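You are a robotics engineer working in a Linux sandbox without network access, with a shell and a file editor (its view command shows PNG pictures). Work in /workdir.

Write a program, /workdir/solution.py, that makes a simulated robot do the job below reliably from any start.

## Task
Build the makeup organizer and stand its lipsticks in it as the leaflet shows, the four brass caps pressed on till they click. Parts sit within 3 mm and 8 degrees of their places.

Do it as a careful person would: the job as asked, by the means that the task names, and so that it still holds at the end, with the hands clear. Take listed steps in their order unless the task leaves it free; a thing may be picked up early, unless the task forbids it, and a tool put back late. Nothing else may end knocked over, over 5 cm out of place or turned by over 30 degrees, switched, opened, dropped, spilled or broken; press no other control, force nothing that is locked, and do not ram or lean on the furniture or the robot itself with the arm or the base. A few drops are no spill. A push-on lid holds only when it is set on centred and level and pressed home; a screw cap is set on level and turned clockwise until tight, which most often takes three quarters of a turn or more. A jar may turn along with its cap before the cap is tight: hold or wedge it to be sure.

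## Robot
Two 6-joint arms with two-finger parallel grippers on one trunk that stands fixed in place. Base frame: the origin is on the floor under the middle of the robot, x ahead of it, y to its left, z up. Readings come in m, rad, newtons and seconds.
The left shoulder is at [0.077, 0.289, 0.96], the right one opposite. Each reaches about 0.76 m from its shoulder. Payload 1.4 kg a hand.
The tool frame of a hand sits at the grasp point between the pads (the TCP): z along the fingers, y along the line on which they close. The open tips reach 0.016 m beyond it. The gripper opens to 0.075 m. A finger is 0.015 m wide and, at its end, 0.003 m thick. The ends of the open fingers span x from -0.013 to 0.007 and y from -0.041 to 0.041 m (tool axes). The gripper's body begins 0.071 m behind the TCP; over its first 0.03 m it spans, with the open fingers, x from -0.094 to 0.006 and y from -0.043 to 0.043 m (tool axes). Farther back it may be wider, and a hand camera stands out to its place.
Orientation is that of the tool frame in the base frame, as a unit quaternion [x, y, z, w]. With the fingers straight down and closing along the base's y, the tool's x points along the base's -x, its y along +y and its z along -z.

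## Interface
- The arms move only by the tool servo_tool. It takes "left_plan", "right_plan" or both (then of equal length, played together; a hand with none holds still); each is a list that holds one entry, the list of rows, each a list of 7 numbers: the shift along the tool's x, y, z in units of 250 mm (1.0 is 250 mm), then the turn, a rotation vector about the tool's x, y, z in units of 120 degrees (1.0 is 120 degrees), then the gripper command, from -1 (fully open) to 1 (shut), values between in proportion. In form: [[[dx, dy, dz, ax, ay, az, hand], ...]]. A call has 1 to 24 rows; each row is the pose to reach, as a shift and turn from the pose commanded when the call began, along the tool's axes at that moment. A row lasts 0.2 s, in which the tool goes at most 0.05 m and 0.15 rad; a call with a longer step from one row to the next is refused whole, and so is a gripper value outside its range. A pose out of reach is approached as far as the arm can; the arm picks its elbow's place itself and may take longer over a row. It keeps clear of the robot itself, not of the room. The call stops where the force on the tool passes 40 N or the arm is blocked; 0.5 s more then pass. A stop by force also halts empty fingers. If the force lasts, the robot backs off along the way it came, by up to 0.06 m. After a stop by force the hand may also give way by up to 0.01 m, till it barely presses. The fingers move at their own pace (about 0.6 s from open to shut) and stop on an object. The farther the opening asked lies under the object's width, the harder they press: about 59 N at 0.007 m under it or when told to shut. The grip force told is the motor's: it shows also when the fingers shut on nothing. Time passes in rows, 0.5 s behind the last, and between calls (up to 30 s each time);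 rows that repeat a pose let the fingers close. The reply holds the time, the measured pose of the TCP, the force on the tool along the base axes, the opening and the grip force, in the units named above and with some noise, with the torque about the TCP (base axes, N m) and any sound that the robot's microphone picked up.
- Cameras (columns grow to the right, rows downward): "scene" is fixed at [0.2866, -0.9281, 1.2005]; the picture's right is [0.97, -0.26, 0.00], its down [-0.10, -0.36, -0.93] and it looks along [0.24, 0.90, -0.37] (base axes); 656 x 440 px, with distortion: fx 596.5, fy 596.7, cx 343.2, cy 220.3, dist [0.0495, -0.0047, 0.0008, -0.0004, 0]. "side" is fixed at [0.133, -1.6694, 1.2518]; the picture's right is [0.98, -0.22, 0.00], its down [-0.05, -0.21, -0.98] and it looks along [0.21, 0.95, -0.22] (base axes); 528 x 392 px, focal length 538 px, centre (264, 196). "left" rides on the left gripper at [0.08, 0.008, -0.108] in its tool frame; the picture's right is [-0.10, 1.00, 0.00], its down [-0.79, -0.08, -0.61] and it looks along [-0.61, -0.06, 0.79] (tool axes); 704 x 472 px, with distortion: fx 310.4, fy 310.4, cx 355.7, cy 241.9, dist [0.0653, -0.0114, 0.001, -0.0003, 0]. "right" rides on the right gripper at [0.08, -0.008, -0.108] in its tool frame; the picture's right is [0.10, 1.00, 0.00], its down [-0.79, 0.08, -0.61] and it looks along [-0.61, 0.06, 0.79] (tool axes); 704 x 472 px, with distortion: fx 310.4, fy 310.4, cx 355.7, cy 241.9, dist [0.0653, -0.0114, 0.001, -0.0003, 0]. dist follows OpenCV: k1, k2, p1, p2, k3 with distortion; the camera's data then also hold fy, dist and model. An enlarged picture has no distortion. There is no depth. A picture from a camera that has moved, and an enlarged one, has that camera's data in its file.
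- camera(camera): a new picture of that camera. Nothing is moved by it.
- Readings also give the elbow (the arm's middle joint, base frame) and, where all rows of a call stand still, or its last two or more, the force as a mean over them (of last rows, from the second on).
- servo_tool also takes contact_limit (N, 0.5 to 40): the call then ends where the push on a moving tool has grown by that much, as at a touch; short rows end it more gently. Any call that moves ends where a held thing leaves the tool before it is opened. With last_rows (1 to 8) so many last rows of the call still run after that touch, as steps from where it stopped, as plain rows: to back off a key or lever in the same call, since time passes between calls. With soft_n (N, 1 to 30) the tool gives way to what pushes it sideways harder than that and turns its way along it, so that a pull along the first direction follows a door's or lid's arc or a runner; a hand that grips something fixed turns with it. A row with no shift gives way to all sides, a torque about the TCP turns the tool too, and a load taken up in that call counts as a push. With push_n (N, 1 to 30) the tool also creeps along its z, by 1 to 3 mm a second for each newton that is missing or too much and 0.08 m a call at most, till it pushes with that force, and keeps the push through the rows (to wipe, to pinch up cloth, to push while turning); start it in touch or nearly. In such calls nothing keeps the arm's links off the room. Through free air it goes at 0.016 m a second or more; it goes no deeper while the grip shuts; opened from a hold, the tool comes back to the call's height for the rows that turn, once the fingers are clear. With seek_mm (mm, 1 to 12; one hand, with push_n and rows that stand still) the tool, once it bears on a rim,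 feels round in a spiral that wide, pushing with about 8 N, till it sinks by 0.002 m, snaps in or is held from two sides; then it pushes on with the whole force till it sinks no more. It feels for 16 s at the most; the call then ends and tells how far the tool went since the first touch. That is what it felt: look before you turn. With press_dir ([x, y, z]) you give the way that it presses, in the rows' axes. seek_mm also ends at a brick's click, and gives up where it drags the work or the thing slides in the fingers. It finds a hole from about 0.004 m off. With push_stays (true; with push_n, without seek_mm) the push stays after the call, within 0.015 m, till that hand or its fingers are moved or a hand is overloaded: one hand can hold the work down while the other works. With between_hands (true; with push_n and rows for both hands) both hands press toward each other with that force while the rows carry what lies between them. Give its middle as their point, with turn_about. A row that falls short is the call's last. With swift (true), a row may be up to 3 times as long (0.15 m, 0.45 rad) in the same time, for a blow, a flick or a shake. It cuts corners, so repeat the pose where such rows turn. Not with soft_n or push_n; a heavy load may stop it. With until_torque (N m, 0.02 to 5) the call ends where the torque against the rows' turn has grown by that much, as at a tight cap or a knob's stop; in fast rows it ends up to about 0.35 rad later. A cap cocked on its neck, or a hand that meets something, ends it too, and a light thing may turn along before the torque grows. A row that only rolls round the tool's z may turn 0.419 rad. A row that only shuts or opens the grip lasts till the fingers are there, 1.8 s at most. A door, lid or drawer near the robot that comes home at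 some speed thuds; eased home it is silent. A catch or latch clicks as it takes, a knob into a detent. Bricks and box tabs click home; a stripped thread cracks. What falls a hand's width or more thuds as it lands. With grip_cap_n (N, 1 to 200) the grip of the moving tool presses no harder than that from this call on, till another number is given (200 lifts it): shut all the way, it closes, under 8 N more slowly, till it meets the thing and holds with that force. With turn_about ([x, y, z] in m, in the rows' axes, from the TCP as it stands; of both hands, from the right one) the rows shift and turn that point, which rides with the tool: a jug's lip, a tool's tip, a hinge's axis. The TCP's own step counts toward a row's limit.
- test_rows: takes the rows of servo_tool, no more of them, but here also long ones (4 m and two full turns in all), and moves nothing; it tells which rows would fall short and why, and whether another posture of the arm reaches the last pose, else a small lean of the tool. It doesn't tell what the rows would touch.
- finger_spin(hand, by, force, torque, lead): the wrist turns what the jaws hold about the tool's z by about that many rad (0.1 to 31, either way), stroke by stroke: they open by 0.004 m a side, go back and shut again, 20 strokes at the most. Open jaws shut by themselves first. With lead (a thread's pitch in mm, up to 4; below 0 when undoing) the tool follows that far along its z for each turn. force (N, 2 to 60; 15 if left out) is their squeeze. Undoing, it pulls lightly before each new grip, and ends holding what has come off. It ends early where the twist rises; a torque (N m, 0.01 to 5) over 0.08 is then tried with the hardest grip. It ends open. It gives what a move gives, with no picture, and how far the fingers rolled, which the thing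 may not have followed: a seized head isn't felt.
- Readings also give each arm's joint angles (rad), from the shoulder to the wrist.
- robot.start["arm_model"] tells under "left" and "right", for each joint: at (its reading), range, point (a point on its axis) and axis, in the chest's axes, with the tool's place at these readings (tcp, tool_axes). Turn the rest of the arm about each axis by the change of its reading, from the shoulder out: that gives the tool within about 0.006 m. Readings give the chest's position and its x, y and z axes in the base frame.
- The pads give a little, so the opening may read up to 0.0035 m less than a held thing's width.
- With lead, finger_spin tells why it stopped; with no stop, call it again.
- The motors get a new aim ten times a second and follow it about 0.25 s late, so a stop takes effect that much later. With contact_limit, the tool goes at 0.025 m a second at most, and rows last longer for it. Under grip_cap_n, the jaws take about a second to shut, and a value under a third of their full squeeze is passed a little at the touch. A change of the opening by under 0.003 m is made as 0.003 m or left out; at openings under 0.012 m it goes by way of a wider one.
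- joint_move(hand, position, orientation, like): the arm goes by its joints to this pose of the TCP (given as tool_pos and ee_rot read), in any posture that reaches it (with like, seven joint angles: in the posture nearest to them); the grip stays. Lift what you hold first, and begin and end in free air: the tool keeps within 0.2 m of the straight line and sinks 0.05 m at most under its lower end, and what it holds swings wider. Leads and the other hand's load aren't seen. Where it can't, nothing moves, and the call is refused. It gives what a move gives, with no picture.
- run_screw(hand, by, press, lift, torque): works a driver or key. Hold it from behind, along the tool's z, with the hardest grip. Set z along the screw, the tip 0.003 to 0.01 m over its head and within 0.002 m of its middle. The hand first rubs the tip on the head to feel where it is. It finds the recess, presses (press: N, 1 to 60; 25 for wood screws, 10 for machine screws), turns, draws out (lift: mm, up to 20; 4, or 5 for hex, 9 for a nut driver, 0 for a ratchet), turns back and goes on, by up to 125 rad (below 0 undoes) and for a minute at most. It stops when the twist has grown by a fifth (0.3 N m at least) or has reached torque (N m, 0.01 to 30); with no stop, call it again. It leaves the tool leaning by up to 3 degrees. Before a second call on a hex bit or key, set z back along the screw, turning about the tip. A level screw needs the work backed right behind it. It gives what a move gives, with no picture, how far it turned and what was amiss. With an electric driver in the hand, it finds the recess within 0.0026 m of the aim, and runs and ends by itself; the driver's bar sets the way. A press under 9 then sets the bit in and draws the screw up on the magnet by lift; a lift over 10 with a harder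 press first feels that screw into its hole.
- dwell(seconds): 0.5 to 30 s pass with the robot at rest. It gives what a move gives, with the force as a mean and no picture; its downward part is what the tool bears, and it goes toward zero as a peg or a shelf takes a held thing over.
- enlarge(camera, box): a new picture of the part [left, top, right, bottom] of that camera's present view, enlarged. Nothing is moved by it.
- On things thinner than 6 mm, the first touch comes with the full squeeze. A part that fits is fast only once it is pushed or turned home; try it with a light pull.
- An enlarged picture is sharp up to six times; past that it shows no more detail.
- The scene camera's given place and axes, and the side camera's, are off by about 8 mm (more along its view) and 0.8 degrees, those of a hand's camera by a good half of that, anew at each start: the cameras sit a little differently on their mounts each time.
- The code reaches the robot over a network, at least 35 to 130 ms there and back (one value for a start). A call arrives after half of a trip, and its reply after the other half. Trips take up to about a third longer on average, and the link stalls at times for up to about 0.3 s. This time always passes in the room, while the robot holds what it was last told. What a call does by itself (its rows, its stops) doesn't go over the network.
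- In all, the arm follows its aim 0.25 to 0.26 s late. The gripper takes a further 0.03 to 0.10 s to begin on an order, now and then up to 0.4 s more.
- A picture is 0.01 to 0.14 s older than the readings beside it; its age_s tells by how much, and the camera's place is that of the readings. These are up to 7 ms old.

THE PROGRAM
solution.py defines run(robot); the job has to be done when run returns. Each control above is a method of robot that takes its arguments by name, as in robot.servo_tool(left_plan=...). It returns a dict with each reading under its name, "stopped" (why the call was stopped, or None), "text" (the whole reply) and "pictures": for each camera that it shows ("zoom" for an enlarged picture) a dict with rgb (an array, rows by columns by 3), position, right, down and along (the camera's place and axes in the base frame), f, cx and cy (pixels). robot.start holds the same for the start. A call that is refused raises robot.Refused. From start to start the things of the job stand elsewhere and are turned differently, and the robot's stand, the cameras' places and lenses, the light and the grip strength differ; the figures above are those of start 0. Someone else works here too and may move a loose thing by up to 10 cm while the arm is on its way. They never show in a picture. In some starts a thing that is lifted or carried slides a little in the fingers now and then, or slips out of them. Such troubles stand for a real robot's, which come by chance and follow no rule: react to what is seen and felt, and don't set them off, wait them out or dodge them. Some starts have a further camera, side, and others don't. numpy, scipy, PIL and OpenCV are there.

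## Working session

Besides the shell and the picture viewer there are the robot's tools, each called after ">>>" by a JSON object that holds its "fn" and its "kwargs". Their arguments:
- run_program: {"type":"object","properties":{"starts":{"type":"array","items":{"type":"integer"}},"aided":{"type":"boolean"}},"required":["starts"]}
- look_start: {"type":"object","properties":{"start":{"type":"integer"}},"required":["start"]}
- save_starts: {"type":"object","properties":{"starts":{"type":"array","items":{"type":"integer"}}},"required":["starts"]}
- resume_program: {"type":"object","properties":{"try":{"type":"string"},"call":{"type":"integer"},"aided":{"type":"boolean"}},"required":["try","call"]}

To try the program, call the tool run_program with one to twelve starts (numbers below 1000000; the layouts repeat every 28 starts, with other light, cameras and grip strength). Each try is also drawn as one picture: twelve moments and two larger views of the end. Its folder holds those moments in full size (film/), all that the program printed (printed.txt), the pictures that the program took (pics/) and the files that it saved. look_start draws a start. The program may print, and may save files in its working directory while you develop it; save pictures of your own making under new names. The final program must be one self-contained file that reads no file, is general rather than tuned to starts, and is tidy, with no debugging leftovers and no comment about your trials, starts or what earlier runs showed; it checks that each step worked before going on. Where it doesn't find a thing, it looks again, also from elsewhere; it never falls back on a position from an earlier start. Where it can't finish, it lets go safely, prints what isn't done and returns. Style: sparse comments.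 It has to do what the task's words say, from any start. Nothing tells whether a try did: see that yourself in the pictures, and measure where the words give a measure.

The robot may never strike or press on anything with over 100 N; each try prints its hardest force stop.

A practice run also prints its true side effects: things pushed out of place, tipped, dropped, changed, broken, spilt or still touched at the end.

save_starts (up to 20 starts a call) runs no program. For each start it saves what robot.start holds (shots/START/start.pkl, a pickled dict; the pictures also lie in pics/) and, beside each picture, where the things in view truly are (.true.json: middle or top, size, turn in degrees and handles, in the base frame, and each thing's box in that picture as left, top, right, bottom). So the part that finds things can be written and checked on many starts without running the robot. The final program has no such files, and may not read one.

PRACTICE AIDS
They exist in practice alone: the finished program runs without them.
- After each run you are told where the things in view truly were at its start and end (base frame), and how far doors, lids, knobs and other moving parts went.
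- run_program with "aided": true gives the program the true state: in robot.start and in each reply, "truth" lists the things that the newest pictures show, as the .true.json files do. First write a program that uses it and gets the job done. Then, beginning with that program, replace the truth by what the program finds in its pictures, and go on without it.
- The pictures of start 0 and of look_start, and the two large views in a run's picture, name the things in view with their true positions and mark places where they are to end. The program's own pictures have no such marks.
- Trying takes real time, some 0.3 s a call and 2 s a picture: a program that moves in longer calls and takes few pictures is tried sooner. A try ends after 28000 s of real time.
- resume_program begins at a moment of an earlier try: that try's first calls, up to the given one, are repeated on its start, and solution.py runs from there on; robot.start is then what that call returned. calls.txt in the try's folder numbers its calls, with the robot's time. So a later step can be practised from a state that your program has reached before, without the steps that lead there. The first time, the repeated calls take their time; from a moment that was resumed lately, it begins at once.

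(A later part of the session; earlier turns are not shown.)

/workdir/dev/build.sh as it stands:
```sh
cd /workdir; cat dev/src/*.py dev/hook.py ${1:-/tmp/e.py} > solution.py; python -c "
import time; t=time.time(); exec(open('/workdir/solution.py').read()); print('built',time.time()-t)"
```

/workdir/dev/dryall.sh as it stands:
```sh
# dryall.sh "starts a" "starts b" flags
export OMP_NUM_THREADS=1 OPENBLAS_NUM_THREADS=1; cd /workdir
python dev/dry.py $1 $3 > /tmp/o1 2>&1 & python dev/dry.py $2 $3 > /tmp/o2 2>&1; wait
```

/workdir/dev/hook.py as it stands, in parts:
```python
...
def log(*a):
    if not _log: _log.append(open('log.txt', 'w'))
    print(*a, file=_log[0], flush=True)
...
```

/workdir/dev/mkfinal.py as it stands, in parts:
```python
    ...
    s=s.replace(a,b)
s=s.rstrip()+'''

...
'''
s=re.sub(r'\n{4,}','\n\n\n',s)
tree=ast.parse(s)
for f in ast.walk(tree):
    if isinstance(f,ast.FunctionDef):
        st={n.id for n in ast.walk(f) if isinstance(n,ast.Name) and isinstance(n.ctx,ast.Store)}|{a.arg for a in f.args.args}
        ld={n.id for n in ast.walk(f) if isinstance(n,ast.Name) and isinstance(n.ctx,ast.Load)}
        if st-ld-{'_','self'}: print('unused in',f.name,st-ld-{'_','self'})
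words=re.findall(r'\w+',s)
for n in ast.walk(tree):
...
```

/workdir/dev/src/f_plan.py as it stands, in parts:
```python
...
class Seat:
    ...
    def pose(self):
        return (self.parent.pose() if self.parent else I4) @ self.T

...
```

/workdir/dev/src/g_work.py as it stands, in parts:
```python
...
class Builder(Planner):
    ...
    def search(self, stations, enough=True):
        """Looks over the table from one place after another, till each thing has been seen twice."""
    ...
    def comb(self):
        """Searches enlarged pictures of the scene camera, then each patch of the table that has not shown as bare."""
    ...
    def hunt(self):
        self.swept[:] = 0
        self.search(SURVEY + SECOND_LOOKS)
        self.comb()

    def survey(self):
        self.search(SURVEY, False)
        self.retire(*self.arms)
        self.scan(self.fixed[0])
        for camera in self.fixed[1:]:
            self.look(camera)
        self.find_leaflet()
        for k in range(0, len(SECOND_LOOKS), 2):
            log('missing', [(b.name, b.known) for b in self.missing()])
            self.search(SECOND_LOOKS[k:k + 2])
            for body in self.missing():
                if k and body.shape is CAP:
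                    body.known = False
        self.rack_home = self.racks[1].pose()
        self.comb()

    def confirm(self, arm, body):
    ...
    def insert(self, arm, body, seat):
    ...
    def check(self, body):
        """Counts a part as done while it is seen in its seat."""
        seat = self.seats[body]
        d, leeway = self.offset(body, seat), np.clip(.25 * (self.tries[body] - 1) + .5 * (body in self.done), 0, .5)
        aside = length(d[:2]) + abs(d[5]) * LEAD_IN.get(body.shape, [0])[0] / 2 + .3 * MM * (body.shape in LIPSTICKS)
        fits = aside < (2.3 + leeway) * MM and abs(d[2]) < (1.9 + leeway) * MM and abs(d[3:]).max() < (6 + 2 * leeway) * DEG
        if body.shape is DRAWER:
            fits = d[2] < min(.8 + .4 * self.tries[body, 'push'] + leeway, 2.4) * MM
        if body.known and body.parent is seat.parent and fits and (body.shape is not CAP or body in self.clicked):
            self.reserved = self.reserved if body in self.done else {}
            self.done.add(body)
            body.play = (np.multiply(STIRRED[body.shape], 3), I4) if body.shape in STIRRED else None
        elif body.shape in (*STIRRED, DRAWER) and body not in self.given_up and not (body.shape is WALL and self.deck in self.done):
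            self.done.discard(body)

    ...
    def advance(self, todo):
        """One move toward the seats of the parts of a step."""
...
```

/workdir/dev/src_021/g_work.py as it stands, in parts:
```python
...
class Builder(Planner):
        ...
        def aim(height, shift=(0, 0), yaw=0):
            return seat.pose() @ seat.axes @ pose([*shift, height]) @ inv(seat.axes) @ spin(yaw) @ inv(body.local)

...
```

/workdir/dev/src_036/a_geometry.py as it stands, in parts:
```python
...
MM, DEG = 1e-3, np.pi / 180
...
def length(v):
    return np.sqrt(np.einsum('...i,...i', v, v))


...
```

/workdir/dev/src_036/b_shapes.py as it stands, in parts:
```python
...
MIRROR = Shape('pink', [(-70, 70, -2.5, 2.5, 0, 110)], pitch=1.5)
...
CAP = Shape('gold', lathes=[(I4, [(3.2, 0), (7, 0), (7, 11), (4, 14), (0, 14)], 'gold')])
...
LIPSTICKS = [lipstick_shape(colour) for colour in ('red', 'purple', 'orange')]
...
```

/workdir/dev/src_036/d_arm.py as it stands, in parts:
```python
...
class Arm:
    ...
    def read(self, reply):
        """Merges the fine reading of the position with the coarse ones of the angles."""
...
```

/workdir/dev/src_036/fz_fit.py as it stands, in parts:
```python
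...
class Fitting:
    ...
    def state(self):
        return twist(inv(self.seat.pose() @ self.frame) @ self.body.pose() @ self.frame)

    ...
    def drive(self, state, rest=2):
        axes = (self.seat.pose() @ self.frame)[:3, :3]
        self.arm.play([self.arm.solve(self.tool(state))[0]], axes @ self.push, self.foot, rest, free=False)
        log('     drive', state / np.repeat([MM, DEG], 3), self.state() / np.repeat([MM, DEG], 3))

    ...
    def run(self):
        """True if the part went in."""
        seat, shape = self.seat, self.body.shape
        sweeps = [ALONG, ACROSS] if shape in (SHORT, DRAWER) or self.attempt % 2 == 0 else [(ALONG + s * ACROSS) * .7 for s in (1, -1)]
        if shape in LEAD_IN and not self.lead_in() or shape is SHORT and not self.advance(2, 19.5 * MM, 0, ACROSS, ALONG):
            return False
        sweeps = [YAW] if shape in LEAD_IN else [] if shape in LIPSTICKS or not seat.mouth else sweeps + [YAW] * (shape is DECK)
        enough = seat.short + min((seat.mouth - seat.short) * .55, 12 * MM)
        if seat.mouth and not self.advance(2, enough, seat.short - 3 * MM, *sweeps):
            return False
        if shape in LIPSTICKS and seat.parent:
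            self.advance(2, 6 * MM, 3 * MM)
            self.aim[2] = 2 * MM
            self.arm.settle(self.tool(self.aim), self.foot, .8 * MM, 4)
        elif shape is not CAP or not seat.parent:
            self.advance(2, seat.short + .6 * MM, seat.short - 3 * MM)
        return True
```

```bash
cd /workdir; sed -n 1,330p dev/src/f_plan.py
```

```text
# ---------------------------------------------------------------- grasps, routes and places to set things down

PAD = np.array([-1, 0, 8]) * MM
TILTS = (-40, -28, -15, 0, 10, 20, 28, 35, 42, 47, 51, 54, 57, 61, 65, 70, 75)
LYING_HOLDS = [(53, -55), (53, -70), (30, -90), (8, -110), (8, -130), (30, 90), (8, 110), (8, 125), (8, 138), (4, 148), (4, 155)]
SKEWS = np.array([(a * side, lean) for a in range(0, 57, 8) for side in (1, -1) for lean in (0, 9.5, -9.5)][3:]) * DEG
SITES = np.reshape(np.meshgrid(np.arange(.4, .57, .02), np.arange(-.18, .25, .02), np.arange(0, 360, 10) * DEG), (3, -1)).T
HAULS = np.array([[spin(min(k / 3, 1) * angle * DEG) @ mm(0, max(k / 3 - 1, 0) * shift, 0)
                   for angle in range(-48, 49, 12) for shift in range(-150, 151, 25)] for k in range(7)])
AWAY = turn(EX * -9 * DEG)
RUNWAY = Shape('table', [(-100, 100, -205, -65, 0, 100)], pitch=50.)
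WORKSPACE = np.vstack([RUNWAY.hull, BASE.hull * [1.2, 1.4, 1]])
BULGES = np.array([(-44, 0, -166), (80, 0, -115)]) * MM
ROOM = 15 * MM
RACK_MIDDLE, RACK_GYRATION = mm(20, 0, 0), 57 * MM


def distances(moving, things, cap):
    """Least distance, up to cap, of each thing from the moving shapes at each of their poses."""
    centres, radii = np.array([apply(T, A.centre) for A, T in moving]), np.array([[A.radius] for A, _ in moving])
    D = np.full((len(things), centres.shape[1]), cap)
    for row, (_, B, TB) in zip(D, things):
        back = inv(TB)
        for (A, TA), near in zip(moving, B.outside(apply(back, centres)) < radii + cap):
            near = np.flatnonzero(near)
            if len(near):
                T, margin = back @ TA[near], (A is PALM) * (-.6 if B is TABLETOP else 3) * MM
                for P, Q, T in ((A, B, T), (B, A, inv(T))):
                    X = (T[:, :3].reshape(-1, 4) @ np.c_[P.cloud, np.ones(len(P.cloud))].T).reshape(len(T), 3, -1)
                    rough = np.maximum(abs(X - Q.centre[:, None]) - (Q.high - Q.centre)[:, None], 0)
                    rough = np.einsum('ijk,ijk->ik', rough, rough)
                    i, j = np.nonzero(rough < cap ** 2)
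                    np.minimum.at(row, near[i], np.maximum(Q.distance(X[i, :, j]), np.sqrt(rough[i, j])) - margin)
    return D


class Grips:
    """Tool poses on a part: a row for each way to hold it, a column for each turn under which the part looks the same.

    A pinch gives x, y, the height of the fingertips, the bearing of the tool's tilt, the width and a cost.
    """

    def __init__(self, shape, turns, squeeze, weight, pinches):
        def tool(x, y, z, yaw, tilt):
            z = z + 8 * (abs(np.cos(tilt * DEG)) + abs(np.sin(tilt * DEG)))
            return tool_pose(np.stack(np.broadcast_arrays(x, y, z), -1) * MM, yaw, tilt) @ pose(-PAD)

        # The last tilt of each pinch is the one at which the hand just clears the table.
        steep = np.arange(45, 90.)
        dip = -apply(tool(0, 0, 0, 0, steep), PALM.hull)[..., 2].min(1) / MM
        rows = [(*p, tilt) for p in pinches for tilt in (*TILTS, np.interp(p[2] - 1, dip, steep))]
        rows += [(0, 0, z, 0, pinches[0][4], 0, tilt) for z, tilt in LYING_HOLDS if shape in LYING]
        x, y, z, yaw, width, cost, tilt = np.transpose(rows)
        T, width = tool(x, y, z, yaw, tilt), width * MM
        free = distances(hand(T, width + 8 * MM), [(None, shape, I4)], 3 * MM)[0] > 1.5 * MM
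        self.T, self.width = spin(np.arange(turns) * 2 * np.pi / turns) @ T[free, None], width[free]
        # Under a hand that leans back, the camera sees a cap end on and can't tell its tilt.
        self.cost = (cost + np.minimum((tilt - 12) / 42, 1.8) ** 2 + (shape is CAP) * (10 - tilt).clip(0) / 8)[free]
        self.opening, self.release = np.minimum(self.width + 17 * MM, OPEN), np.maximum(self.width + 8 * MM, 12.5 * MM)
        self.squeeze, self.weight, self.rise = squeeze, weight, (shape.high[2] - apply(T, PAD)[free, 2]).clip(0, .02) + .03


def both_ways(x, y, z, yaw, width, cost):
    return [(x, y, z, yaw + half, width, cost) for half in (0, 180)]


def pokes():
    """Tool poses in which the shut fingers touch a low block along y at the origin."""
    yaw, tilt, roll = np.reshape(np.meshgrid(np.arange(0, 360, 15), (15, 30, 42, 49, 53, 57), np.arange(-90, 91, 45) * DEG), (3, -1))
    T = tool_pose(np.zeros(3), yaw, tilt) @ spin(roll)
    T = T[(T[:, 1, 2] > -.45) | (abs(roll) < 1)]
    tips = apply(T, np.array(list(itertools.product((7, -9), (3, -3), (16, 12, 8, 4, 0)))) * MM)
    T[:, 2, 3] = 6 * MM - tips[..., 2].min(1)
    T[:, :2, 3] = -tips[np.arange(len(T)), np.where(tips[..., 2] + T[:, 2:3, 3] < 15 * MM, tips[..., 1], -1).argmax(1), :2]
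    return T


def nudges():
    """Ways of the fingertips against the mirror's rack, in its frame, and where each leaves it."""
    for side, spot, slant, stroke in itertools.product(range(4), (-1, -.5, 0, .5, 1), (-32, 0, 32), (.018, .034)):
        face = RACK_MIDDLE @ spin(side * 90 * DEG)
        push = face @ mm(26 * spot, -40, 0) @ spin(slant * DEG)
        middle = (inv(push) @ RACK_MIDDLE)[:3, 3]
        share = stroke / (middle[0] ** 2 + RACK_GYRATION ** 2)
        way = face @ mm(31 * spot, -40, 0) @ pose([[0, -.01, .04], [0, -.01, 0], [0, 0, 0], spin(slant * DEG)[:3, 1] * stroke])
        yield way, push @ pose(middle + EY * share * RACK_GYRATION ** 2) @ spin(-share * middle[0]) @ pose(-middle) @ inv(push)


GRIPS = {
    BASE: Grips(BASE, 1, 200, 0, [p for x in (0, -40, 40, -75, 75) for p in both_ways(x, 60.25, 19, 0, 6.5, abs(x) / 60)]),
    WALL: Grips(WALL, 2, 200, .35, [(0, y, 36, 90, 8, abs(y) / 80) for y in (0, -20, 20, -36)]),
    DECK: Grips(DECK, 1, 200, 2.3, [p for pinch in (
        (.55, -14, 12, 90, 6.9, 0), (-24, 15.45, 12, 0, 4.1, .2), (-24, -43.45, 12, 0, 4.1, .8), (-60, 15.45, 12, 0, 4.1, 2),
        (-84.55, -14, 12, 90, 6.9, 2.5), (0, 46, 10.5, 0, 16.2, 1), (55, 46, 10.5, 0, 16.2, 2.5), (-55, 46, 10.5, 0, 16.2, 2.5),
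        (-70, 15.45, 14, 0, 4.1, 3))
        for p in both_ways(*pinch)]),
    CAP: Grips(CAP, 24, 200, .1, [(0, 0, 3, 0, 14, 0), (-2, 0, 5.7, 0, 14, 3)]),
    DRAWER: Grips(DRAWER, 1, 200, .7, [p for s in (1, -1) for p in both_ways(43.6 * s, -26, 28, 90, 2.8, .2)
                                      + both_ways(24 * s, -45.1, 28, 0, 2.8, .2) + both_ways(43.6 * s, 8, 28, 90, 2.8, .3)]
                  + both_ways(0, 60.3, 28, 0, 2.8, .3)),
    LONG: Grips(LONG, 2, 200, .1, [(x, 0, 23, 0, 3, abs(x) / 80) for x in (0, -28, 28)]),
    SHORT: Grips(SHORT, 2, 200, .05, [(0, y, 24, 90, 3, 0) for y in (-15, 15)]),
    CUP: Grips(CUP, 24, 18, .6, [(0, 0, 53, 0, 50, 0), (-4, 0, 59, 0, 50, 3)]),
    MIRROR: Grips(MIRROR, 1, 200, 1.2, [p for x in (0, -25, 25, -48, 48) for p in both_ways(x, 0, 90, 0, 5, abs(x) / 60)]),
}
GRIPS.update({shape: Grips(shape, 24, 25, .25, [(0, 0, 58, 0, 20, 0), (-5, 0, 60, 0, 20, 4), (-6, 0, 63, 0, 20, 7)]) for shape in LIPSTICKS})
KNOB_PUSH = Grips(DRAWER, 1, 30, 0, [(0, -78, 7, 90 + a, 0, abs(np.sin(a * DEG))) for a in range(0, 360, 30)])
KNOB_PUSH.T[:, 0, 1, 3] += distances(hand(KNOB_PUSH.T[:, 0], 0 * KNOB_PUSH.width), [(None, DRAWER, I4)], .02)[0]
KNOB_PUSH.release = KNOB_PUSH.width
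POKES = pokes()
NUDGE_WAYS, NUDGE_OUTCOMES = map(np.array, zip(*nudges()))


class Seat:
    """Where a part is to end, and its play there. It goes in against the z of the axes: it may catch from the mouth on,
    and is let go short of the end. The way lists its offsets as it comes, in its own frame. All in mm and degrees."""

    def __init__(self, parent, T, mouth=0, play=(30, 30, .2, .2, .2, 30), short=0, clear=0, axes=I4, way=None):
        self.parent, self.T, self.mouth, self.play, self.short = parent, T, mouth * MM, play, short * MM
        self.axes = axes if parent else pose(R=T[:3, :3].T)
        way = pose(np.array(way or np.outer([max(mouth, clear) + 16, short], self.axes[:3, 2])) * MM)
        self.way = np.concatenate([between(a, b, [0, .5]) for a, b in zip(way, way[1:])] + [way[-1:]])

    def pose(self):
        return (self.parent.pose() if self.parent else I4) @ self.T

    def poses(self):
        return pose(self.way[:, :3, 3] @ self.pose()[:3, :3].T) @ self.pose()


class Move:
    """A planned move. T is the tool in the part's frame as the fingers begin to close, G once they hold it."""

    def __init__(self, arm, body, row, T, G, opening, seat=None, in_way=()):
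        self.arm, self.body, self.row, self.T, self.G, self.opening = arm, body, row, T, G, opening
        self.seat, self.in_way, self.grips, self.G_put = seat, in_way, GRIPS[body.shape], G
        self.origin, self.returns = None, 0

    def holding(self):
        width = self.grips.width[self.row]
        return max(width - 4.5 * MM, .6 * MM) < self.arm.gap < width + 3 * MM

    def ground(self):
        """The patches of the table over which the hand and the part come low."""
        way = self.seat.poses()
        patches = [np.vstack([apply(T, shape.hull) for shape, T in hand(tool, OPEN)])
                   for tool in (self.body.pose() @ self.T, *way[[0, -1]] @ self.G_put)]
        patches = [P[P[:, 2] < TABLE + .11] for P in patches + [apply(way, self.body.shape.hull).reshape(-1, 3)]]
        return [P for P in patches if len(P)]


class Planner(Scene):
    def __init__(self, robot):
        super().__init__(robot)
        base, deck = self.base, self.deck
        self.steps = [self.walls, [deck], self.caps, self.drawers, [self.long], self.shorts, [self.cup, self.mirror], self.lipsticks]
        self.seats = dict(zip(sum(self.steps, []), [
            *(Seat(base, mm(x, 0, 8), 6, (.5, .5, 1.5, 1.5, 4, .5), clear=24) for x in GROOVES),
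            Seat(base, mm(0, 0, 64), 16, (.5, .5, .4, .3, .3, .3)),
            *(Seat(base, mm(x, y, 72), 8, (.3, .3, .3, .5, .5, 30)) for x, y in RODS),
            *(Seat(base, mm(x, -2.9, 15.2), 124.5, (1, .5, 10, 1, 1.5, .5), 58.5, axes=turn(EX * 90 * DEG),
                   way=[(0, -142.5, 14), (0, -130.5, 0), (0, -58.5, 0)]) for x in (50, -50)),
            Seat(deck, mm(-42, -14, 8), 22, (.3, .3, .3, 1, .3, .3)),
            *(Seat(deck, mm(-42 + x, -14, 8), 34, (.3, .3, .3, .5, 1, 5)) for x in (14.4, -14.4)),
            Seat(deck, mm(58, -12, 8), 9.6, (.5, .5, .3, .5, .5, 30)), Seat(deck, mm(0, 46, 8), 16, (.5, .3, .3, 1.5, .3, .3)),
            *(Seat(deck, mm(-42 + x, -28.4, 8), 34, (4, 4, .2, .15, .15, 30), way=[(0, -28, 56), (0, 0, 46), (0, 0, 0)])
              for x in (-28.9, 0, 28.9))]))
        self.reserved, self.waiting, self.future, self.jobs, self.workloads = {}, [], [], [], np.full(len(SITES) + 1, np.nan)
        self.rack_home, self.sited, self.failed, self.ignored, self.done = None, False, [], [], set()

    def obstacles(self, arm=None, skip=()):
        things = [(b, b.shape, b.pose()) for b in self.bodies if b.known and b not in (*skip, *self.ignored)]
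        for other in self.arms if arm else ():
            if other is not arm:
                things += [(other, shape, T) for shape, T in other.solids(other.q, other.gap)]
        things += [(None, SHOULDER, pose(other.shoulder)) for other in self.arms]
        return things + self.future + [(None, PEDESTAL, I4), ('table', TABLETOP, I4)]

    def movable(self, body):
        """Whether a thing in the way can be set aside."""
        free = body in self.lipsticks + [self.cup] and not self.done.issuperset(self.shorts)
        small = body in self.caps + self.drawers + self.lipsticks + [self.cup]
        return small and (free or body.parent is None) and body not in self.waiting

    def effort(self, arm, T, exact=False):
        """Joint angles for the tool poses, and a cost that grows toward the arm's limits."""
        pieces = np.array_split(T.reshape(-1, 4, 4), T.size // 200000 + 1)
        q, room = (np.concatenate(x) for x in zip(*(arm.solve(piece, 2 * exact) for piece in pieces)))
        q, room = q.reshape(*T.shape[:-2], 6), room.reshape(T.shape[:-2])
        bulges = apply(arm.nominal[0] @ inv(arm.links[0].local), apply(T, BULGES))
        room = np.minimum(room, 6 * (PEDESTAL.outside(bulges).min(-1) - .055))
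        return q, np.where(room > -.048 * (q[..., 2] < STRETCHED), .1 / (room.clip(0) + .04) - 150 * room.clip(None, 0), np.inf)

    def holds(self, body):
        """Tool poses on the body before and after closing, openings and costs, by grasp and variant.

        The plates in the mirror's rack face the robot, where a wrist can't line up with them. The fingers close askew
        on these, which turns the rack and leans the plate in its slot.
        """
        grips = GRIPS[body.shape]
        if body.parent is not self.racks[1]:
            return grips.T, grips.T, np.outer(grips.opening, np.ones(grips.T.shape[1])), grips.cost[:, None] / 2
        G, (angle, lean) = np.repeat(grips.T, len(SKEWS), 1), np.tile(SKEWS, (grips.T.shape[1], 1)).T
        upright, pinch = inv(body.pose()) @ level(body.pose()), pose(apply(G, PAD) * EX)
        T = upright @ pinch @ spin(angle) @ inv(pinch) @ turn(np.outer(lean, EX)) @ G
        opening = grips.opening[:, None] + .03 * abs(np.tan(angle)) + 2 * abs(apply(T, PAD)[..., 1])
        swung = level(body.pose() @ T @ inv(G)) @ inv(level(body.pose())) @ body.parent.pose()
        cost = grips.cost[:, None] / 2 + abs(angle) + 2 * abs(lean) + (self.astray(swung) - .9).clip(0)
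        return T, G, np.minimum(opening, OPEN), np.where(opening < OPEN + 6 * MM, cost, np.inf)

    def conflicts(self, D, things, near):
        """Cost of each column of distances, and the things that are in the way."""
        hit = D < np.array([[1.2 * MM if t[0] in near else 12 * MM if t[0] in (self.leaflet, None) else 5 * MM] for t in things])
        price = np.array([[2.5 if self.movable(t[0]) else np.inf] for t in things])
        tight = np.array([[t[0] in self.lipsticks + self.walls] for t in things]) * (1 - D / (5 * MM)).clip(0) * 2
        return np.where(hit, price, .5 * (1 - D / ROOM) ** 3 + tight).sum(0), [[t[0] for t, h in zip(things, c) if h] for c in hit.T]

    def unseen(self, point, eyes, body):
        """From which of the eyes something other than the body hides the point."""
        things = [(b, b.shape, b.pose(), 0) for b in self.bodies if b.known and b is not body]
        things += [(None, *solid, 0) for arm in self.arms if arm.held for solid in hand(arm.tool.pose(), arm.gap)]
        return hidden(point, eyes, things, np.reshape([arm.balls(arm.q) for arm in self.arms if arm.held], (-1, 3)))

    def assess(self, arm, body, seat=None, grips=None):
        """For each grasp, the cost of taking the body where it is, or of bringing it to the seat, and what is in the way."""
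        grips = grips or GRIPS[body.shape]
        if seat:
            way, T, gaps, cost = seat.poses(), grips.T, np.outer(grips.release, np.ones(grips.T.shape[1])), grips.cost[:, None] / 2
        else:
            way, (T, G, gaps, cost) = lifted(body.pose(), [.03, .015, 0]), self.holds(body)
        cost = cost + np.array([[self.failed.count((arm, body, row))] for row in range(len(T))])
        T = way[:, None, None] @ T
        q, effort = self.effort(arm, np.concatenate([T, [lifted(T[-1], grips.rise[:, None])]]), True)
        cost = cost + effort.max(0)
        things = self.obstacles(None, self.family(body) if seat else [body])
        near = self.family(self.base) + self.family(body.parent or body) * (not seat) + ['table']
        order, found, in_way = np.argsort(cost), np.full_like(cost, np.inf), {}
        for batch in np.split(order[:, :40], [2, 6, 16], 1):
            i, j = np.nonzero(np.take_along_axis(cost, batch, 1) < found.min(1, keepdims=True) - .4)
            j = batch[i, j]
            if not len(i):
                break
            D = distances(arm.solids(q[:, i, j].reshape(-1, 6), np.tile(gaps[i, j], len(q))), things, ROOM)
            D = D.reshape(len(things), len(q), -1).min(1)
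            if seat:
                mouth = apply(seat.pose() @ seat.axes, EZ * (seat.mouth + 3 * MM))
                cost[i, j] += 2.5 * self.unseen(mouth, (T[-1, i, j] @ arm.mount)[:, :3, 3] + mouth - way[-1, :3, 3], body)
                part = distances([(body.shape, way)], things, ROOM).min(1, keepdims=True)
                D = np.minimum(D, np.where([[t[0] in near] for t in things], ROOM, part))
            elif body.shape.radius < .065:
                top = apply(body.pose(), body.shape.centre * [1, 1, 1.5])
                cost[i, j] += 1.5 * self.unseen(top, (T[1, i, j] @ arm.mount)[:, :3, 3], body)
            if not seat and body.parent is self.racks[1]:
                swing, rack = level(T[-1, i, j] @ inv(G[i, j])) @ inv(level(way[-1])), self.family(body.parent)
                swept = distances([(b.shape, swing @ b.pose()) for b in rack if b.known], things, ROOM) + 3 * MM
                closed = distances(hand(inv(swing) @ T[-1, i, j], grips.width[i]), things, ROOM)
                D = np.minimum(D, np.where([[t[0] in rack] for t in things], closed, np.where([[t[0] == 'table'] for t in things], ROOM, swept)))
            extra, hits = self.conflicts(D, things, near)
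            found[i, j] = cost[i, j] + extra
            in_way.update(zip(zip(i, j), hits))
        return found, in_way

    def free_ground(self, body, patches=(), lanes=()):
        """Distance of each cell of the table from its edge and the patches, and from that and the movable things too."""
        taken = np.array([~self.table_mask()] * 2, np.uint8)
        outlines = [(self.movable(b), apply(b.pose(), b.shape.hull)) for b in self.bodies if b.known and b not in self.family(body)]
        for soft, P in outlines + [(False, P) for P in patches] + [(True, P) for P in lanes]:
            for layer in taken[int(soft):]:
                cv2.fillConvexPoly(layer, cv2.convexHull(cells(P)), 1)
        return [(cv2.distanceTransform(1 - layer, cv2.DIST_L2, 5) - 1) * CELL for layer in taken]

    def elbow_room(self, maps, shape, T):
        """The least value of each map under the shape at each pose."""
        ground = np.linspace(shape.low, shape.high, int(shape.radius / .012) + 2)
        least = np.full((len(maps), *T.shape[:-2]), np.inf)
        for x in ground[:, 0]:
            u = cells(apply(T, np.array([(x, y, shape.centre[2]) for y in ground[:, 1]])))
            least = np.minimum(least, [chart[u[..., 1], u[..., 0]].min(-1) for chart in maps])
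        return least

    def parks(self, body):
        """Poses at which the body could be set down, and their costs."""
        rests = spin(np.arange(0, 360, 30) * DEG)
        if GRIPS[body.shape].T.shape[1] > 2:
            rests = np.concatenate([[I4], rests @ LYING[body.shape]]) if body.pose()[2, 2] < .5 else rests[:1]
        x, y, kind = np.reshape(np.meshgrid(np.arange(.3, .69, .025), np.arange(-.65, .7, .025), range(len(rests))), (3, -1))
        T = pose(np.c_[x, y, np.full(len(x), TABLE)]) @ rests[kind.astype(int)]
        patches = sum((own for b, own in self.reserved.items() if b is not body), [apply(self.base.pose(), WORKSPACE)])
        patches += [apply(b.pose(), b.shape.hull * [1.3, 20, 1]) for b in [self.mirror] if b.parent is self.racks[1]]
        lanes = []
        for b in self.bodies:
            if b.known and b is not body and b in self.seats and b.parent is None:
                p = b.pose()[:3, 3]
                out = (p - self.arms[int(p[1] < 0)].shoulder) * [1, 1, 0]
                lanes.append(np.array([p, p - unit(out) * np.clip(np.linalg.norm(out) - .42, 0, .2)]))
        hard, soft = self.elbow_room(self.free_ground(body, patches, lanes), body.shape, T)
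        cost = np.where(hard > .012, 2.5 * (soft < .012) + (1 - np.minimum(soft / .07, 1)) ** 2 * 1.5, np.inf)
        cost += np.linalg.norm(T[:, :3, 3] - body.pose()[:3, 3], axis=1) + RANDOM.uniform(0, .1, len(T))
        order = np.argsort(cost)[:np.isfinite(cost).sum()]
        order = order[np.sort(np.unique(np.c_[x // .05, y // .05, kind][order], axis=0, return_index=True)[1])][:900]
        return T[order], cost[order]

    def plan(self, body, aside=False):
        """The next move of the body toward its seat, by way of the table if need be; or one that sets it aside."""
        grips, seat = GRIPS[body.shape], self.seats[body]
        take = [self.assess(arm, body) for arm in self.arms]
        put = [self.assess(arm, body, seat) for arm in self.arms]
        if body is self.long and body.parent is self.mirror.parent is self.racks[1]:
            outlook = np.tile(self.mirror_outlook(), 2)
            take = [(cost + outlook, in_way) for cost, in_way in take]
        first, last = (np.array([cost.min(1) for cost, _ in table]) for table in (take, put))
        best = np.inf if aside else (first + last).min()
        if best > 4.5 and body.shape not in PLATES:
            places, price = self.parks(body)
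            hands = hand(np.array([I4, LYING.get(body.shape, I4)])[:, None, None] @ grips.T, grips.opening[:, None])
            lowest = np.min([apply(T, shape.hull)[..., 2].min(-1) for shape, T in hands], 0)
            hold = np.where(lowest > -.3 * MM, grips.cost[:, None] / 2, np.inf)[1 * (places[:, 2, 2] < .5)]
            C = np.stack([(self.effort(arm, places[:, None, None] @ grips.T)[1] + hold).min(2) for arm in self.arms], 1)
            exact, onward = {}, np.minimum(last, 4) if aside else last
            for _ in range(12 * bool(len(places))):
                ahead, left = onward, np.full(len(places), np.inf)
                for _ in range(3):
                    left = np.minimum(left, (C + ahead).min((1, 2)) + price + 2)
                    ahead = (C + left[:, None, None]).min(0)
                totals = (C + first).min((1, 2)) + left
                k = totals.argmin()
                if totals[k] >= best or k in exact:
                    break
```

```bash
cd /workdir; ls runs | tail -30; grep -h "inspected mirror\|placed mirror" runs/03[56]*/log.txt | cut -c1-150 | head -90
```

```text
033_start158
033_start159
033_start160
033_start161
033_start163
034_start161
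035_start164
035_start165
035_start166
035_start167
035_start168
035_start169
035_start170
035_start171
035_start172
035_start173
035_start174
035_start175
036_start176
036_start177
036_start178
036_start180
036_start182
036_start184
036_start186
036_start188
036_start190
036_start191
036_start194
036_start203
placed mirror [ 0.36  0.04 -0.05  0.17  0.11  0.1 ]
   inspected mirror 2 True [-0.78  0.1  -0.12 -0.01  0.07 -0.32] [0.05 0.09 0.05 0.06 0.04 0.04]
placed mirror [-0.06 -0.36  0.02  0.01  0.27  0.95]
   inspected mirror 3 True [ 0.46 -0.23  0.08 -0.07  0.1   0.27] [0.05 0.06 0.04 0.04 0.03 0.02]
placed mirror [-5.97 -7.8  -6.18  0.52 -3.81  5.87]
   inspected mirror 1 False [ 1.54 -2.77 -0.15 -0.73 -0.27 -0.84] [1.68 2.11 1.   0.61 0.41 0.55]
placed mirror [ 0.22  0.6   0.1   0.15 -0.06 -0.23]
   inspected mirror 4 True [-0.13  0.39 -0.12  0.11  0.04 -0.07] [0.03 0.04 0.02 0.03 0.02 0.01]
placed mirror [-0.05  0.28 -0.18  0.05  0.01 -0.05]
   inspected mirror 2 True [ 0.14  0.63 -0.17  0.08  0.06 -0.07] [0.04 0.07 0.04 0.05 0.03 0.03]
placed mirror [-0.08 -0.04 -0.02  0.06  0.   -0.06]
   inspected mirror 2 True [ 0.02  0.27 -0.17  0.03  0.01 -0.02] [0.06 0.09 0.05 0.06 0.03 0.03]
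   inspected mirror 2 True [-0.02  0.21 -0.17  0.03  0.03 -0.02] [0.05 0.07 0.04 0.05 0.03 0.03]
placed mirror [-2.16 -5.42 -4.17  0.2  -2.41  4.57]
   inspected mirror 1 False [ 0.56 -5.6   1.45  0.03 -0.26  3.46] [0.82 1.54 1.   1.05 0.36 0.58]
placed mirror [-0.17  0.1  -0.12  0.35 -0.05 -0.01]
   inspected mirror 2 True [-0.48 -0.14 -0.31  0.22 -0.05  0.05] [0.08 0.08 0.04 0.05 0.04 0.03]
placed mirror [-0.31  0.29  0.26  0.12 -0.03  0.33]
   inspected mirror 2 True [-0.44 -0.21 -0.01  0.01 -0.05 -0.02] [0.05 0.09 0.03 0.05 0.02 0.03]
placed mirror [-0.1  -0.04  0.02  0.13 -0.   -0.08]
   inspected mirror 2 True [ 0.51  0.46 -0.09  0.04 -0.04 -0.29] [0.06 0.1  0.03 0.07 0.03 0.04]
placed mirror [-0.75  0.38  0.12  0.15  0.04 -0.06]
   inspected mirror 2 True [-0.87  0.48 -0.19  0.09  0.07 -0.  ] [0.05 0.08 0.04 0.05 0.03 0.03]
placed mirror [ 0.12  0.09  0.13 -0.42  0.12  0.02]
   inspected mirror 2 True [ 0.57  0.17 -0.1  -0.01  0.03  0.1 ] [0.08 0.06 0.04 0.04 0.03 0.02]
   inspected mirror 2 True [ 0.57  0.16 -0.14 -0.02  0.03  0.1 ] [0.07 0.06 0.04 0.04 0.03 0.02]
placed mirror [-3.25 -1.83 -0.93  0.11 -0.97  2.04]
   inspected mirror 1 False [-0.55  1.56 -0.93  0.02  0.77  0.94] [0.71 1.44 0.58 0.59 0.25 0.43]
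placed mirror [ 0.91 -0.06  0.06 -0.08  0.06 -0.03]
   inspected mirror 2 True [-0.21 -0.04 -0.06  0.05 -0.07 -0.02] [0.05 0.08 0.04 0.06 0.03 0.03]
placed mirror [-0.55  0.22  0.23  0.1   0.01  0.32]
   inspected mirror 2 True [-0.95  0.02 -0.1   0.24  0.07 -0.03] [0.05 0.12 0.03 0.07 0.03 0.04]
   inspected mirror 2 True [-0.93 -0.1  -0.14  0.21  0.06 -0.12] [0.05 0.11 0.03 0.06 0.03 0.03]
placed mirror [-0.68  0.12  0.11  0.34 -0.09  0.1 ]
   inspected mirror 2 True [-0.97 -0.19 -0.15  0.27  0.08 -0.04] [0.04 0.08 0.03 0.05 0.02 0.03]
placed mirror [-0.24  0.12  0.23 -0.03 -0.11  0.  ]
   inspected mirror 3 True [-1.   -0.17  0.05 -0.    0.08 -0.32] [0.04 0.06 0.03 0.04 0.02 0.02]
placed mirror [-0.57  0.54 -0.06  0.04  0.09  0.26]
   inspected mirror 2 True [-0.67  0.41 -0.2  -0.08  0.02 -0.01] [0.05 0.07 0.04 0.05 0.03 0.03]
placed mirror [-0.16  0.45 -0.03  0.05  0.08 -0.04]
   inspected mirror 2 True [ 0.38  0.09 -0.03 -0.09 -0.1  -0.28] [0.06 0.07 0.04 0.05 0.03 0.02]
placed mirror [-0.84  0.    0.14 -0.09 -0.32 -0.11]
   inspected mirror 2 True [ 0.28  0.21  0.06  0.   -0.12  0.18] [0.05 0.06 0.04 0.04 0.03 0.02]
placed mirror [-2.09 -5.59 -4.93  0.32 -2.85  4.18]
   inspected mirror 1 False [-0.11 -2.04 -0.01 -0.9   0.08 -0.77] [0.66 1.27 0.53 0.5  0.23 0.4 ]
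placed mirror [-0.4   0.11  0.31 -0.23  0.14 -0.09]
   inspected mirror 2 True [ 0.39  0.39 -0.18  0.16  0.    0.23] [0.06 0.11 0.05 0.06 0.04 0.04]
placed mirror [ 0.18  0.12 -0.09  0.24  0.15  0.11]
   inspected mirror 2 True [ 0.8  -0.04 -0.12  0.19 -0.03  0.05] [0.05 0.04 0.03 0.03 0.02 0.02]
placed mirror [-1.34 -0.05 -0.03  0.04  0.17  0.22]
   inspected mirror 2 True [0.48 0.18 0.12 0.17 0.03 0.42] [0.05 0.07 0.04 0.05 0.03 0.03]
placed mirror [-1.74 -6.23 -3.27  0.16 -2.12  4.96]
   inspected mirror 1 False [ 0.62  0.92 -1.04 -1.05 -0.2   2.11] [0.53 1.4  0.51 0.66 0.24 0.46]
placed mirror [ 0.36  0.36 -0.09  0.29 -0.18  0.03]
   inspected mirror 2 True [-0.8   0.42 -0.19  0.    0.02 -0.03] [0.06 0.06 0.04 0.04 0.03 0.02]
placed mirror [ 0.25  0.1  -0.03  0.22  0.02 -0.08]
   inspected mirror 2 True [ 0.82  0.24 -0.33 -0.09 -0.04  0.18] [0.09 0.08 0.05 0.05 0.04 0.03]
placed mirror [ 0.09 -0.02  0.08 -2.67  0.11  0.08]
   inspected mirror 3 True [ 0.4  -0.28 -0.01 -2.78  0.09 -0.04] [0.05 0.06 0.04 0.04 0.03 0.02]
placed mirror [-0.91  0.34  0.07  0.33  0.06 -0.03]
   inspected mirror 2 True [-1.45  0.38 -0.07  0.28  0.09 -0.15] [0.07 0.13 0.04 0.08 0.04 0.04]
   inspected mirror 2 True [-1.44  0.37 -0.12  0.29  0.09 -0.16] [0.06 0.13 0.04 0.08 0.04 0.04]
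```

```bash
cd /workdir; cat dev/final.py; grep -n "MIRROR\b\|^DECK" dev/src/b_shapes.py; sed -n '/^DECK/,/^[A-Z]/p' dev/src/b_shapes.py | head -30
```

```text
# final.py batch: true places of the parts in the base's frame at the last time each was seen
import sys,glob,numpy as np
sys.path.insert(0,'/workdir/dev'); from moves import truths
WANT={'wall':[(100,0),(0,0),(-100,0)],'deck':[(0,0)],'drawer':[(50,-5.4),(-50,-5.4)],'long':[(-42,-14)],'short':[(-27.6,-14),(-56.4,-14)],'mirror':[(0,46)],'cup':[(58,-12)],'red':[(-70.9,-28.4)],'purple':[(-42,-28.4)],'orange':[(-13.1,-28.4)],'cap':[(x,y) for x in (122,-122) for y in (50,-50)]}
def rel(t,b):
    a=np.radians(b['yaw']); d=(np.array(t['centre'])-b['centre'])*1000
    return np.array([d[0]*np.cos(a)+d[1]*np.sin(a),-d[0]*np.sin(a)+d[1]*np.cos(a),t['centre'][2]*1000,(t['yaw']-b['yaw']+45)%90-45,t['tilt']])
if __name__=='__main__':
  for run in sorted(glob.glob(f'/workdir/runs/{sys.argv[1]}_start*'),key=lambda r:int(r.split('start')[1])):
    if len(sys.argv)>2 and run.split('start')[1] not in sys.argv[2:]: continue
    last={}
    for i,n,k,r in truths(run.split('/')[-1]):
        T=r.get('truth',[]); b=[t for t in T if 'base' in t['name']]
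        for t in T if b else ():
            kind=[w for w in WANT if w in t['name']]
            if kind:
                v=rel(t,b[0]); e=[v[:2]-w for w in WANT[kind[0]]]; j=np.argmin(np.linalg.norm(e,axis=1))
                if np.linalg.norm(e[j])<40 and v[2]>765: last[kind[0],j]=np.r_[e[j],v[2:]]
    print(run.split('/')[-1],' | '.join('%s %.1f %.1f %.0f%s t%.0f'%(k[0],*v[:3],' y%.0f'%v[3] if k[0] not in ('cup','cap','red','purple','orange') else '',v[4]) for k,v in sorted(last.items()) if np.hypot(*v[:2])>1.2 or v[4]>1.5 or k[0]=='drawer'))
89:        front = facing > np.where((E[:, [7, 10]] < 0) & (facing[:, ::-1] <= 0) & (self is MIRROR), .3, 0)
200:DECK = Shape('wood', [(-135, 135, -65, 65, 0, 8)] + fence(-42, -14, 41.9, 27.4, 4.1, 4.1, 8, 30)
210:MIRROR = Shape('pink', [(-70, 70, -2.5, 2.5, 0, 110)], pitch=1.5)
211:MIRROR.inner = MIRROR.inner[((abs(MIRROR.inner[:, 0]) > 64 * MM) | (MIRROR.inner[:, 2] > 104 * MM)) & (MIRROR.inner[:, 2] > 15 * MM)]
229:PLATES = (WALL, LONG, SHORT, MIRROR)
DECK = Shape('wood', [(-135, 135, -65, 65, 0, 8)] + fence(-42, -14, 41.9, 27.4, 4.1, 4.1, 8, 30)
             + fence(0, 46, 70.7, 2.9, 4.1, 5.2, 8, 24)
             + [(x, x + 2.8, y, y + 2.2, 8, 29.3) for x in (-83.9, -2.9) for y in (-18.1, -12.1)],
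             [(mm(x, y, 0), [(3.6, 8.01), (3.6, 8)], 'wood') for x, y in RODS]
             + [(mm(58, -12, 0), [(29.4, 8), (29.4, 17.6), (25.7, 17.6), (25.7, 8)], 'wood')])
WALL = Shape('wood', [(-4, 4, -55, 55, 0, 56)], pitch=1.5)
```

```bash
cd /workdir; cat > /tmp/capstat.py <<'E'
import glob,re,numpy as np
rows=[]
for f in sorted(glob.glob('runs/03[3-6]*/log.txt')):
    L=open(f).read().splitlines(); 
    for i,l in enumerate(L):
        if '   press 4 ' in l:
            j=i
            while 'passed' not in L[j]: j-=1
            v=np.array(re.search(r'\[(.*?)\]',L[j]).group(1).split(),float)
            k=i; n=0
            while k<len(L) and 'placed' not in L[k] and 'TROUBLE' not in L[k]: n+='press ' in L[k]; k+=1
            rows.append((np.hypot(*v[:2]),v[2],n,f.split('/')[1],L[k][:40] if k<len(L) else ''))
rows.sort(reverse=True)
for r in rows[:22]: print('%.1f z%.1f n%d %s %s'%r)
print(len(rows), [r for r in rows if 'TROUBLE' in r[4]])
E
python /tmp/capstat.py; grep -n "^CAP\|^RODS" dev/src/b_shapes.py; grep -n "def spread" -B2 -A8 dev/src/a_geometry.py
```

```text
9.3 z0.4 n7 036_start203 TROUBLE the cap did not click 
1.9 z1.7 n3 033_start160 placed cap [-0.08  0.01  0.    0.    0.0
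1.9 z2.0 n2 036_start203 placed cap [ 0.09  0.01  0.01  0.01 -0.0
1.7 z2.5 n5 035_start169 placed cap [-0.03  0.06 -0.02  0.01  0.0
1.5 z1.2 n3 036_start184 placed cap [-0.02 -0.01 -0.01 -0.01  0.0
1.5 z2.8 n3 036_start182 placed cap [ 0.06 -0.    0.02 -0.   -0. 
1.4 z2.1 n2 033_start157 placed cap [-0.04  0.05  0.02  0.01  0.0
1.4 z0.8 n3 036_start184 placed cap [ 0.   -0.06 -0.01 -0.01  0. 
1.4 z0.3 n3 033_start156 placed cap [ 0.05  0.09 -0.03  0.02 -0.0
1.4 z1.6 n3 033_start158 placed cap [-0.01 -0.03  0.01 -0.01 -0. 
1.2 z3.5 n2 033_start157 placed cap [-0.06 -0.01 -0.01 -0.    0.0
1.2 z1.7 n2 033_start150 placed cap [ 0.06 -0.07  0.01 -0.01 -0.0
1.2 z3.7 n4 036_start191 placed cap [-0.01  0.06 -0.02  0.   -0. 
1.2 z1.4 n2 036_start186 placed cap [-0.    0.09 -0.    0.01  0. 
1.1 z3.5 n3 033_start155 placed cap [ 0.02  0.01 -0.01  0.01  0. 
1.1 z1.5 n2 033_start160 placed cap [-0.02 -0.02  0.    0.01  0. 
1.1 z2.4 n3 033_start159 placed cap [-0.02  0.02  0.02 -0.01 -0.0
1.1 z2.1 n3 033_start161 placed cap [-0.03 -0.05  0.01 -0.02  0. 
1.1 z1.9 n3 035_start170 placed cap [-0.05  0.04  0.01  0.    0.0
1.1 z1.5 n3 036_start194 placed cap [-0.02  0.02 -0.    0.03  0.0
1.0 z1.4 n2 033_start155 placed cap [-0.01  0.05  0.01  0.   -0.0
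1.0 z1.1 n2 035_start165 placed cap [-0.02 -0.05 -0.    0.   -0. 
136 [(np.float64(9.322671290998091), np.float64(0.37), 7, '036_start203', 'TROUBLE the cap did not click ')]
195:RODS = [(x, y) for y in (50, -50) for x in (122, -122)]
217:CAP = Shape('gold', lathes=[(I4, [(3.2, 0), (7, 0), (7, 11), (4, 14), (0, 14)], 'gold')])
```

```bash
cd /workdir; python - <<'E'
import sys; sys.path.insert(0,'dev'); from ed import *
sub('fz',"""        if shape in LIPSTICKS and seat.parent:
            self.advance(2, 6 * MM, 3 * MM)""","""        if shape is CAP and seat.parent and length(self.state()[:2]) > 4.5 * MM:
            # It has slid down beside its rod.
            self.drive(np.r_[self.state()[:2], seat.mouth + 6 * MM, self.aim[3:]])
            return False
        if shape in LIPSTICKS and seat.parent:
            self.advance(2, 6 * MM, 3 * MM)""")
sub('g_',"""        fits = aside < (2.3 + leeway)""","""        aside += abs(d[3]) * MIRROR.centre[2] * (body is self.mirror)
        fits = aside < (2.3 + leeway)""")
sub('g_',"""        self.rack_home = self.racks[1].pose()
        self.comb()
""","""        self.comb()
        self.rack_home = self.racks[1].pose()
""")
E
grep -n "def spread" -B2 -A8 dev/src/*.py; grep -n "rack_home" dev/src/*.py; sed -n 330,660p dev/src/f_plan.py | grep -n "def viewpoints" -A28
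```

```text
dev/src/c_vision.py-149-        self.parent, self.belief.T[self.index] = parent, T
dev/src/c_vision.py-150-
dev/src/c_vision.py:151:    def spread(self, other, axes=I4):
dev/src/c_vision.py-152-        """Standard deviations (mm, degrees) of the pose relative to another frame."""
dev/src/c_vision.py-153-        J = adjoint(inv(axes)) @ self.relative(other)[1]
dev/src/c_vision.py-154-        return np.sqrt(np.diag(J @ self.belief.P @ J.T)) / np.repeat([MM, DEG], 3)
dev/src/c_vision.py-155-
dev/src/c_vision.py-156-
dev/src/c_vision.py-157-class Belief:
dev/src/c_vision.py-158-    def __init__(self):
dev/src/c_vision.py-159-        self.T, self.P = np.zeros((0, 4, 4)), np.zeros((0, 0))
dev/src/f_plan.py:171:        self.rack_home, self.sited, self.failed, self.ignored, self.done = None, False, [], [], set()
dev/src/f_plan.py:553:        change = inv(self.rack_home @ RACK_MIDDLE) @ T @ RACK_MIDDLE
dev/src/g_work.py:108:        self.rack_home = self.racks[1].pose()
dev/src/g_work.py:608:        if self.rack_home is None:
dev/src/g_work.py:672:        if self.rack_home is not None and self.astray(self.racks[1].pose()) > 1:
278:    def viewpoints(self, body, point, sides=(np.zeros(3),)):
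279-        """Free arms and tool poses that show a point of the body from different sides, the given ones first."""
280-        T = tool_pose(point, *np.reshape(np.meshgrid(np.arange(0, 360, 20), (-15, 8, 22, 36, 50, 62)), (2, -1)))
281-        T = np.concatenate([T @ mm(0, 0, -back) for back in (125, 175)])
282-        eyes, costs = (T @ self.arms[0].mount)[:, :3, 3], []
283-        for arm, other in zip(self.arms, self.arms[::-1]):
284-            (q, effort), things = self.effort(arm, T, True), self.obstacles(arm if other.held else None)
285-            clear = distances(arm.solids(q, OPEN), things, .06) > [[.05 if t[0] is other else .02] for t in things]
286-            costs.append(np.where(clear.all(0) & (not arm.held), effort, np.inf))
287-        costs = np.array(costs) + 4 * self.unseen(point, eyes, body) - 8 * (sides @ unit(eyes - point).T).max(0)
288-        while np.isfinite(costs.min()):
289-            a, k = np.unravel_index(costs.argmin(), costs.shape)
290-            yield self.arms[a], T[k]
291-            costs[:, unit(eyes - point) @ unit(eyes[k] - point) > np.cos(25 * DEG)] = np.inf
292-
293-    def route(self, arm, goal):
294-        """Joint angles by which the arm gets to the goal, keeping as clear as the two ends allow."""
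295-        things, gap = self.obstacles(arm, self.family(arm.held) if arm.held else ()), max(arm.gap, arm.opening)
296-        ends = np.array([arm.q, goal])
297-        tools = arm.chain(ends)[6]
298-
299-        def clearance(q):
300-            return distances(arm.solids(q, gap, arm.held), things, 25 * MM)
301-
302-        def raised(T, height, lean=0.):
303-            out = unit((T[:3, 3] - arm.shoulder) * [1, 1, 0])
304-            T = pose(T[:3, 3] + EZ * height) @ turn(np.cross(out, EZ) * lean) @ pose(R=T[:3, :3])
305-            q = arm.solve(T, 1)[0]
306-            q += max(STRETCHED + .05 - q[2], 0) * ELBOW
```

```bash
cd /workdir; python - <<'E'
import sys; sys.path.insert(0,'dev'); from ed import *
sub('g_',"""        self.comb()
        self.rack_home = self.racks[1].pose()
""","""        self.rack_home = self.racks[1].pose()
        self.comb()
""")
s=open('dev/mkfinal.py').read()
s=s.replace("s=s.rstrip()+","s=re.sub(r'\\n    def spread\\(.*?3\\)\\n\\n\\n',r'\\n\\n',s,1,re.S)\ns=s.rstrip()+")
open('dev/mkfinal.py','w').write(s)
E
python dev/mkfinal.py /tmp/final.py; grep -n "class Belief" -B8 /tmp/final.py; time sh dev/dryall.sh "7 20" "9 4" "-s5"; tail -n 4 /tmp/o1 /tmp/o2 | cut -c1-220
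```

```text
attrs never read set()
2645 lines, longest 151
491-        """Changes the parent and keeps what is known of the pose."""
492-        T, J = self.relative(parent)
493-        P = self.belief.P
494-        P[self.dims] = J @ P
495-        P[:, self.dims] = P @ J.T
496-        self.parent, self.belief.T[self.index] = parent, T
497-
498-
499:class Belief:
==> /tmp/o1 <==
7 ok parks 3 drags 3 base 0.48 0.08 170 rack 0.49/2 worst 5.4 long divi 103s  
20 ok parks 7 drags 1 base 0.46 -0.02 -99 rack 0.75/3 worst 7.9 long divi 123s  

==> /tmp/o2 <==
9 ok parks 4 drags 4 base 0.50 0.10 -80 rack 0.54/2 worst 13.0 long divi 183s {'no way to move the mirror ': 1} 
4 ok parks 3 drags 1 base 0.48 -0.08 -109 rack 0.78/1 worst 5.2 long divi 92s  /workdir/dev/mkfinal.py:17: DeprecationWarning: 'count' is passed as positional argument
  s=re.sub(r'\n    def spread\(.*?3\)\n\n\n',r'\n\n',s,1,re.S)

real	4m35.710s
user	8m4.763s
sys	0m9.092s
```

```bash
cd /workdir; sh dev/build.sh dev/entry_full.py; rm -rf dev/src_037; cp -r dev/src dev/src_037; tail -30 solution.py; df -h /workdir | tail -1
```

```text
built 1.0950684547424316
    m=dict(zip(F.bodies,S.bodies)); new=list(F.seats.values())
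    for s in new: s.parent=m[s.parent]
    S.seats={b:min(new,key=lambda n:abs(n.T-s.T).max()) for b,s in S.seats.items()}
    S.steps=[[m[b] for b in st] for st in F.steps]; S.drags=S.drags if isinstance(S.drags,Counter) else Counter({S.base:S.drags}); S.jobs=[]; S.workloads[:]=np.nan
def which(robot,paths):
    q=np.r_[robot.start['left_tool_pos'],robot.start['right_tool_pos']]
    def far(p):
        S=restore('/workdir/runs/'+p,robot); return abs(np.concatenate([a.chain(a.reading,a.nominal)[6][:3,3] for a in S.arms])-q).max()
    S,F=load(min(paths,key=far),robot); reseat(S,F); return S
def perturb(size):
    init=Fitting.__init__
    def new(s,arm,body,seat,attempt):
        init(s,arm,body,seat,attempt)
        if seat.parent and body.shape not in LIPSTICKS:
            d=RANDOM.choice([-1,1],3)*RANDOM.uniform(.5,1,3)*size*MM*[1,1,.7/s.lever]; s.aim[[0,1,5]]+=d; log('   perturbed',d/[MM,MM,DEG])
    Fitting.__init__=new
class Cap(BaseException): pass
_checkpoint=checkpoint; _limits={}
def checkpoint(S,tag=''):
    _checkpoint(S,tag)
    if not S.move and (_time.time()>_limits['time'] or S.robot.n>_limits['calls'] or _limits['until'](S)): raise Cap
def loop(S,minutes=85,calls=1600,until=lambda S:False):
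    _limits.update(time=_time.time()+60*minutes,calls=S.robot.n+calls,until=until)
    try: S.work()
    except Cap: log('CAPPED'); print('CAPPED')
    S.finish()
    for b,s in S.seats.items(): log('END',b.name,b in S.done-S.given_up,S.offset(b,s)/np.repeat([MM,DEG],3) if b.parent is s.parent else '')
    log('END rack',twist(inv(S.rack_home@RACK_MIDDLE)@S.racks[1].pose()@RACK_MIDDLE)[[0,1,5]]/[MM,MM,DEG])
def run(robot):
    cv2.setNumThreads(1); robot=Recorder(robot); S=Builder(robot); loop(S,85,1500)
/dev/vda        252G   29G   53G  35% /
```

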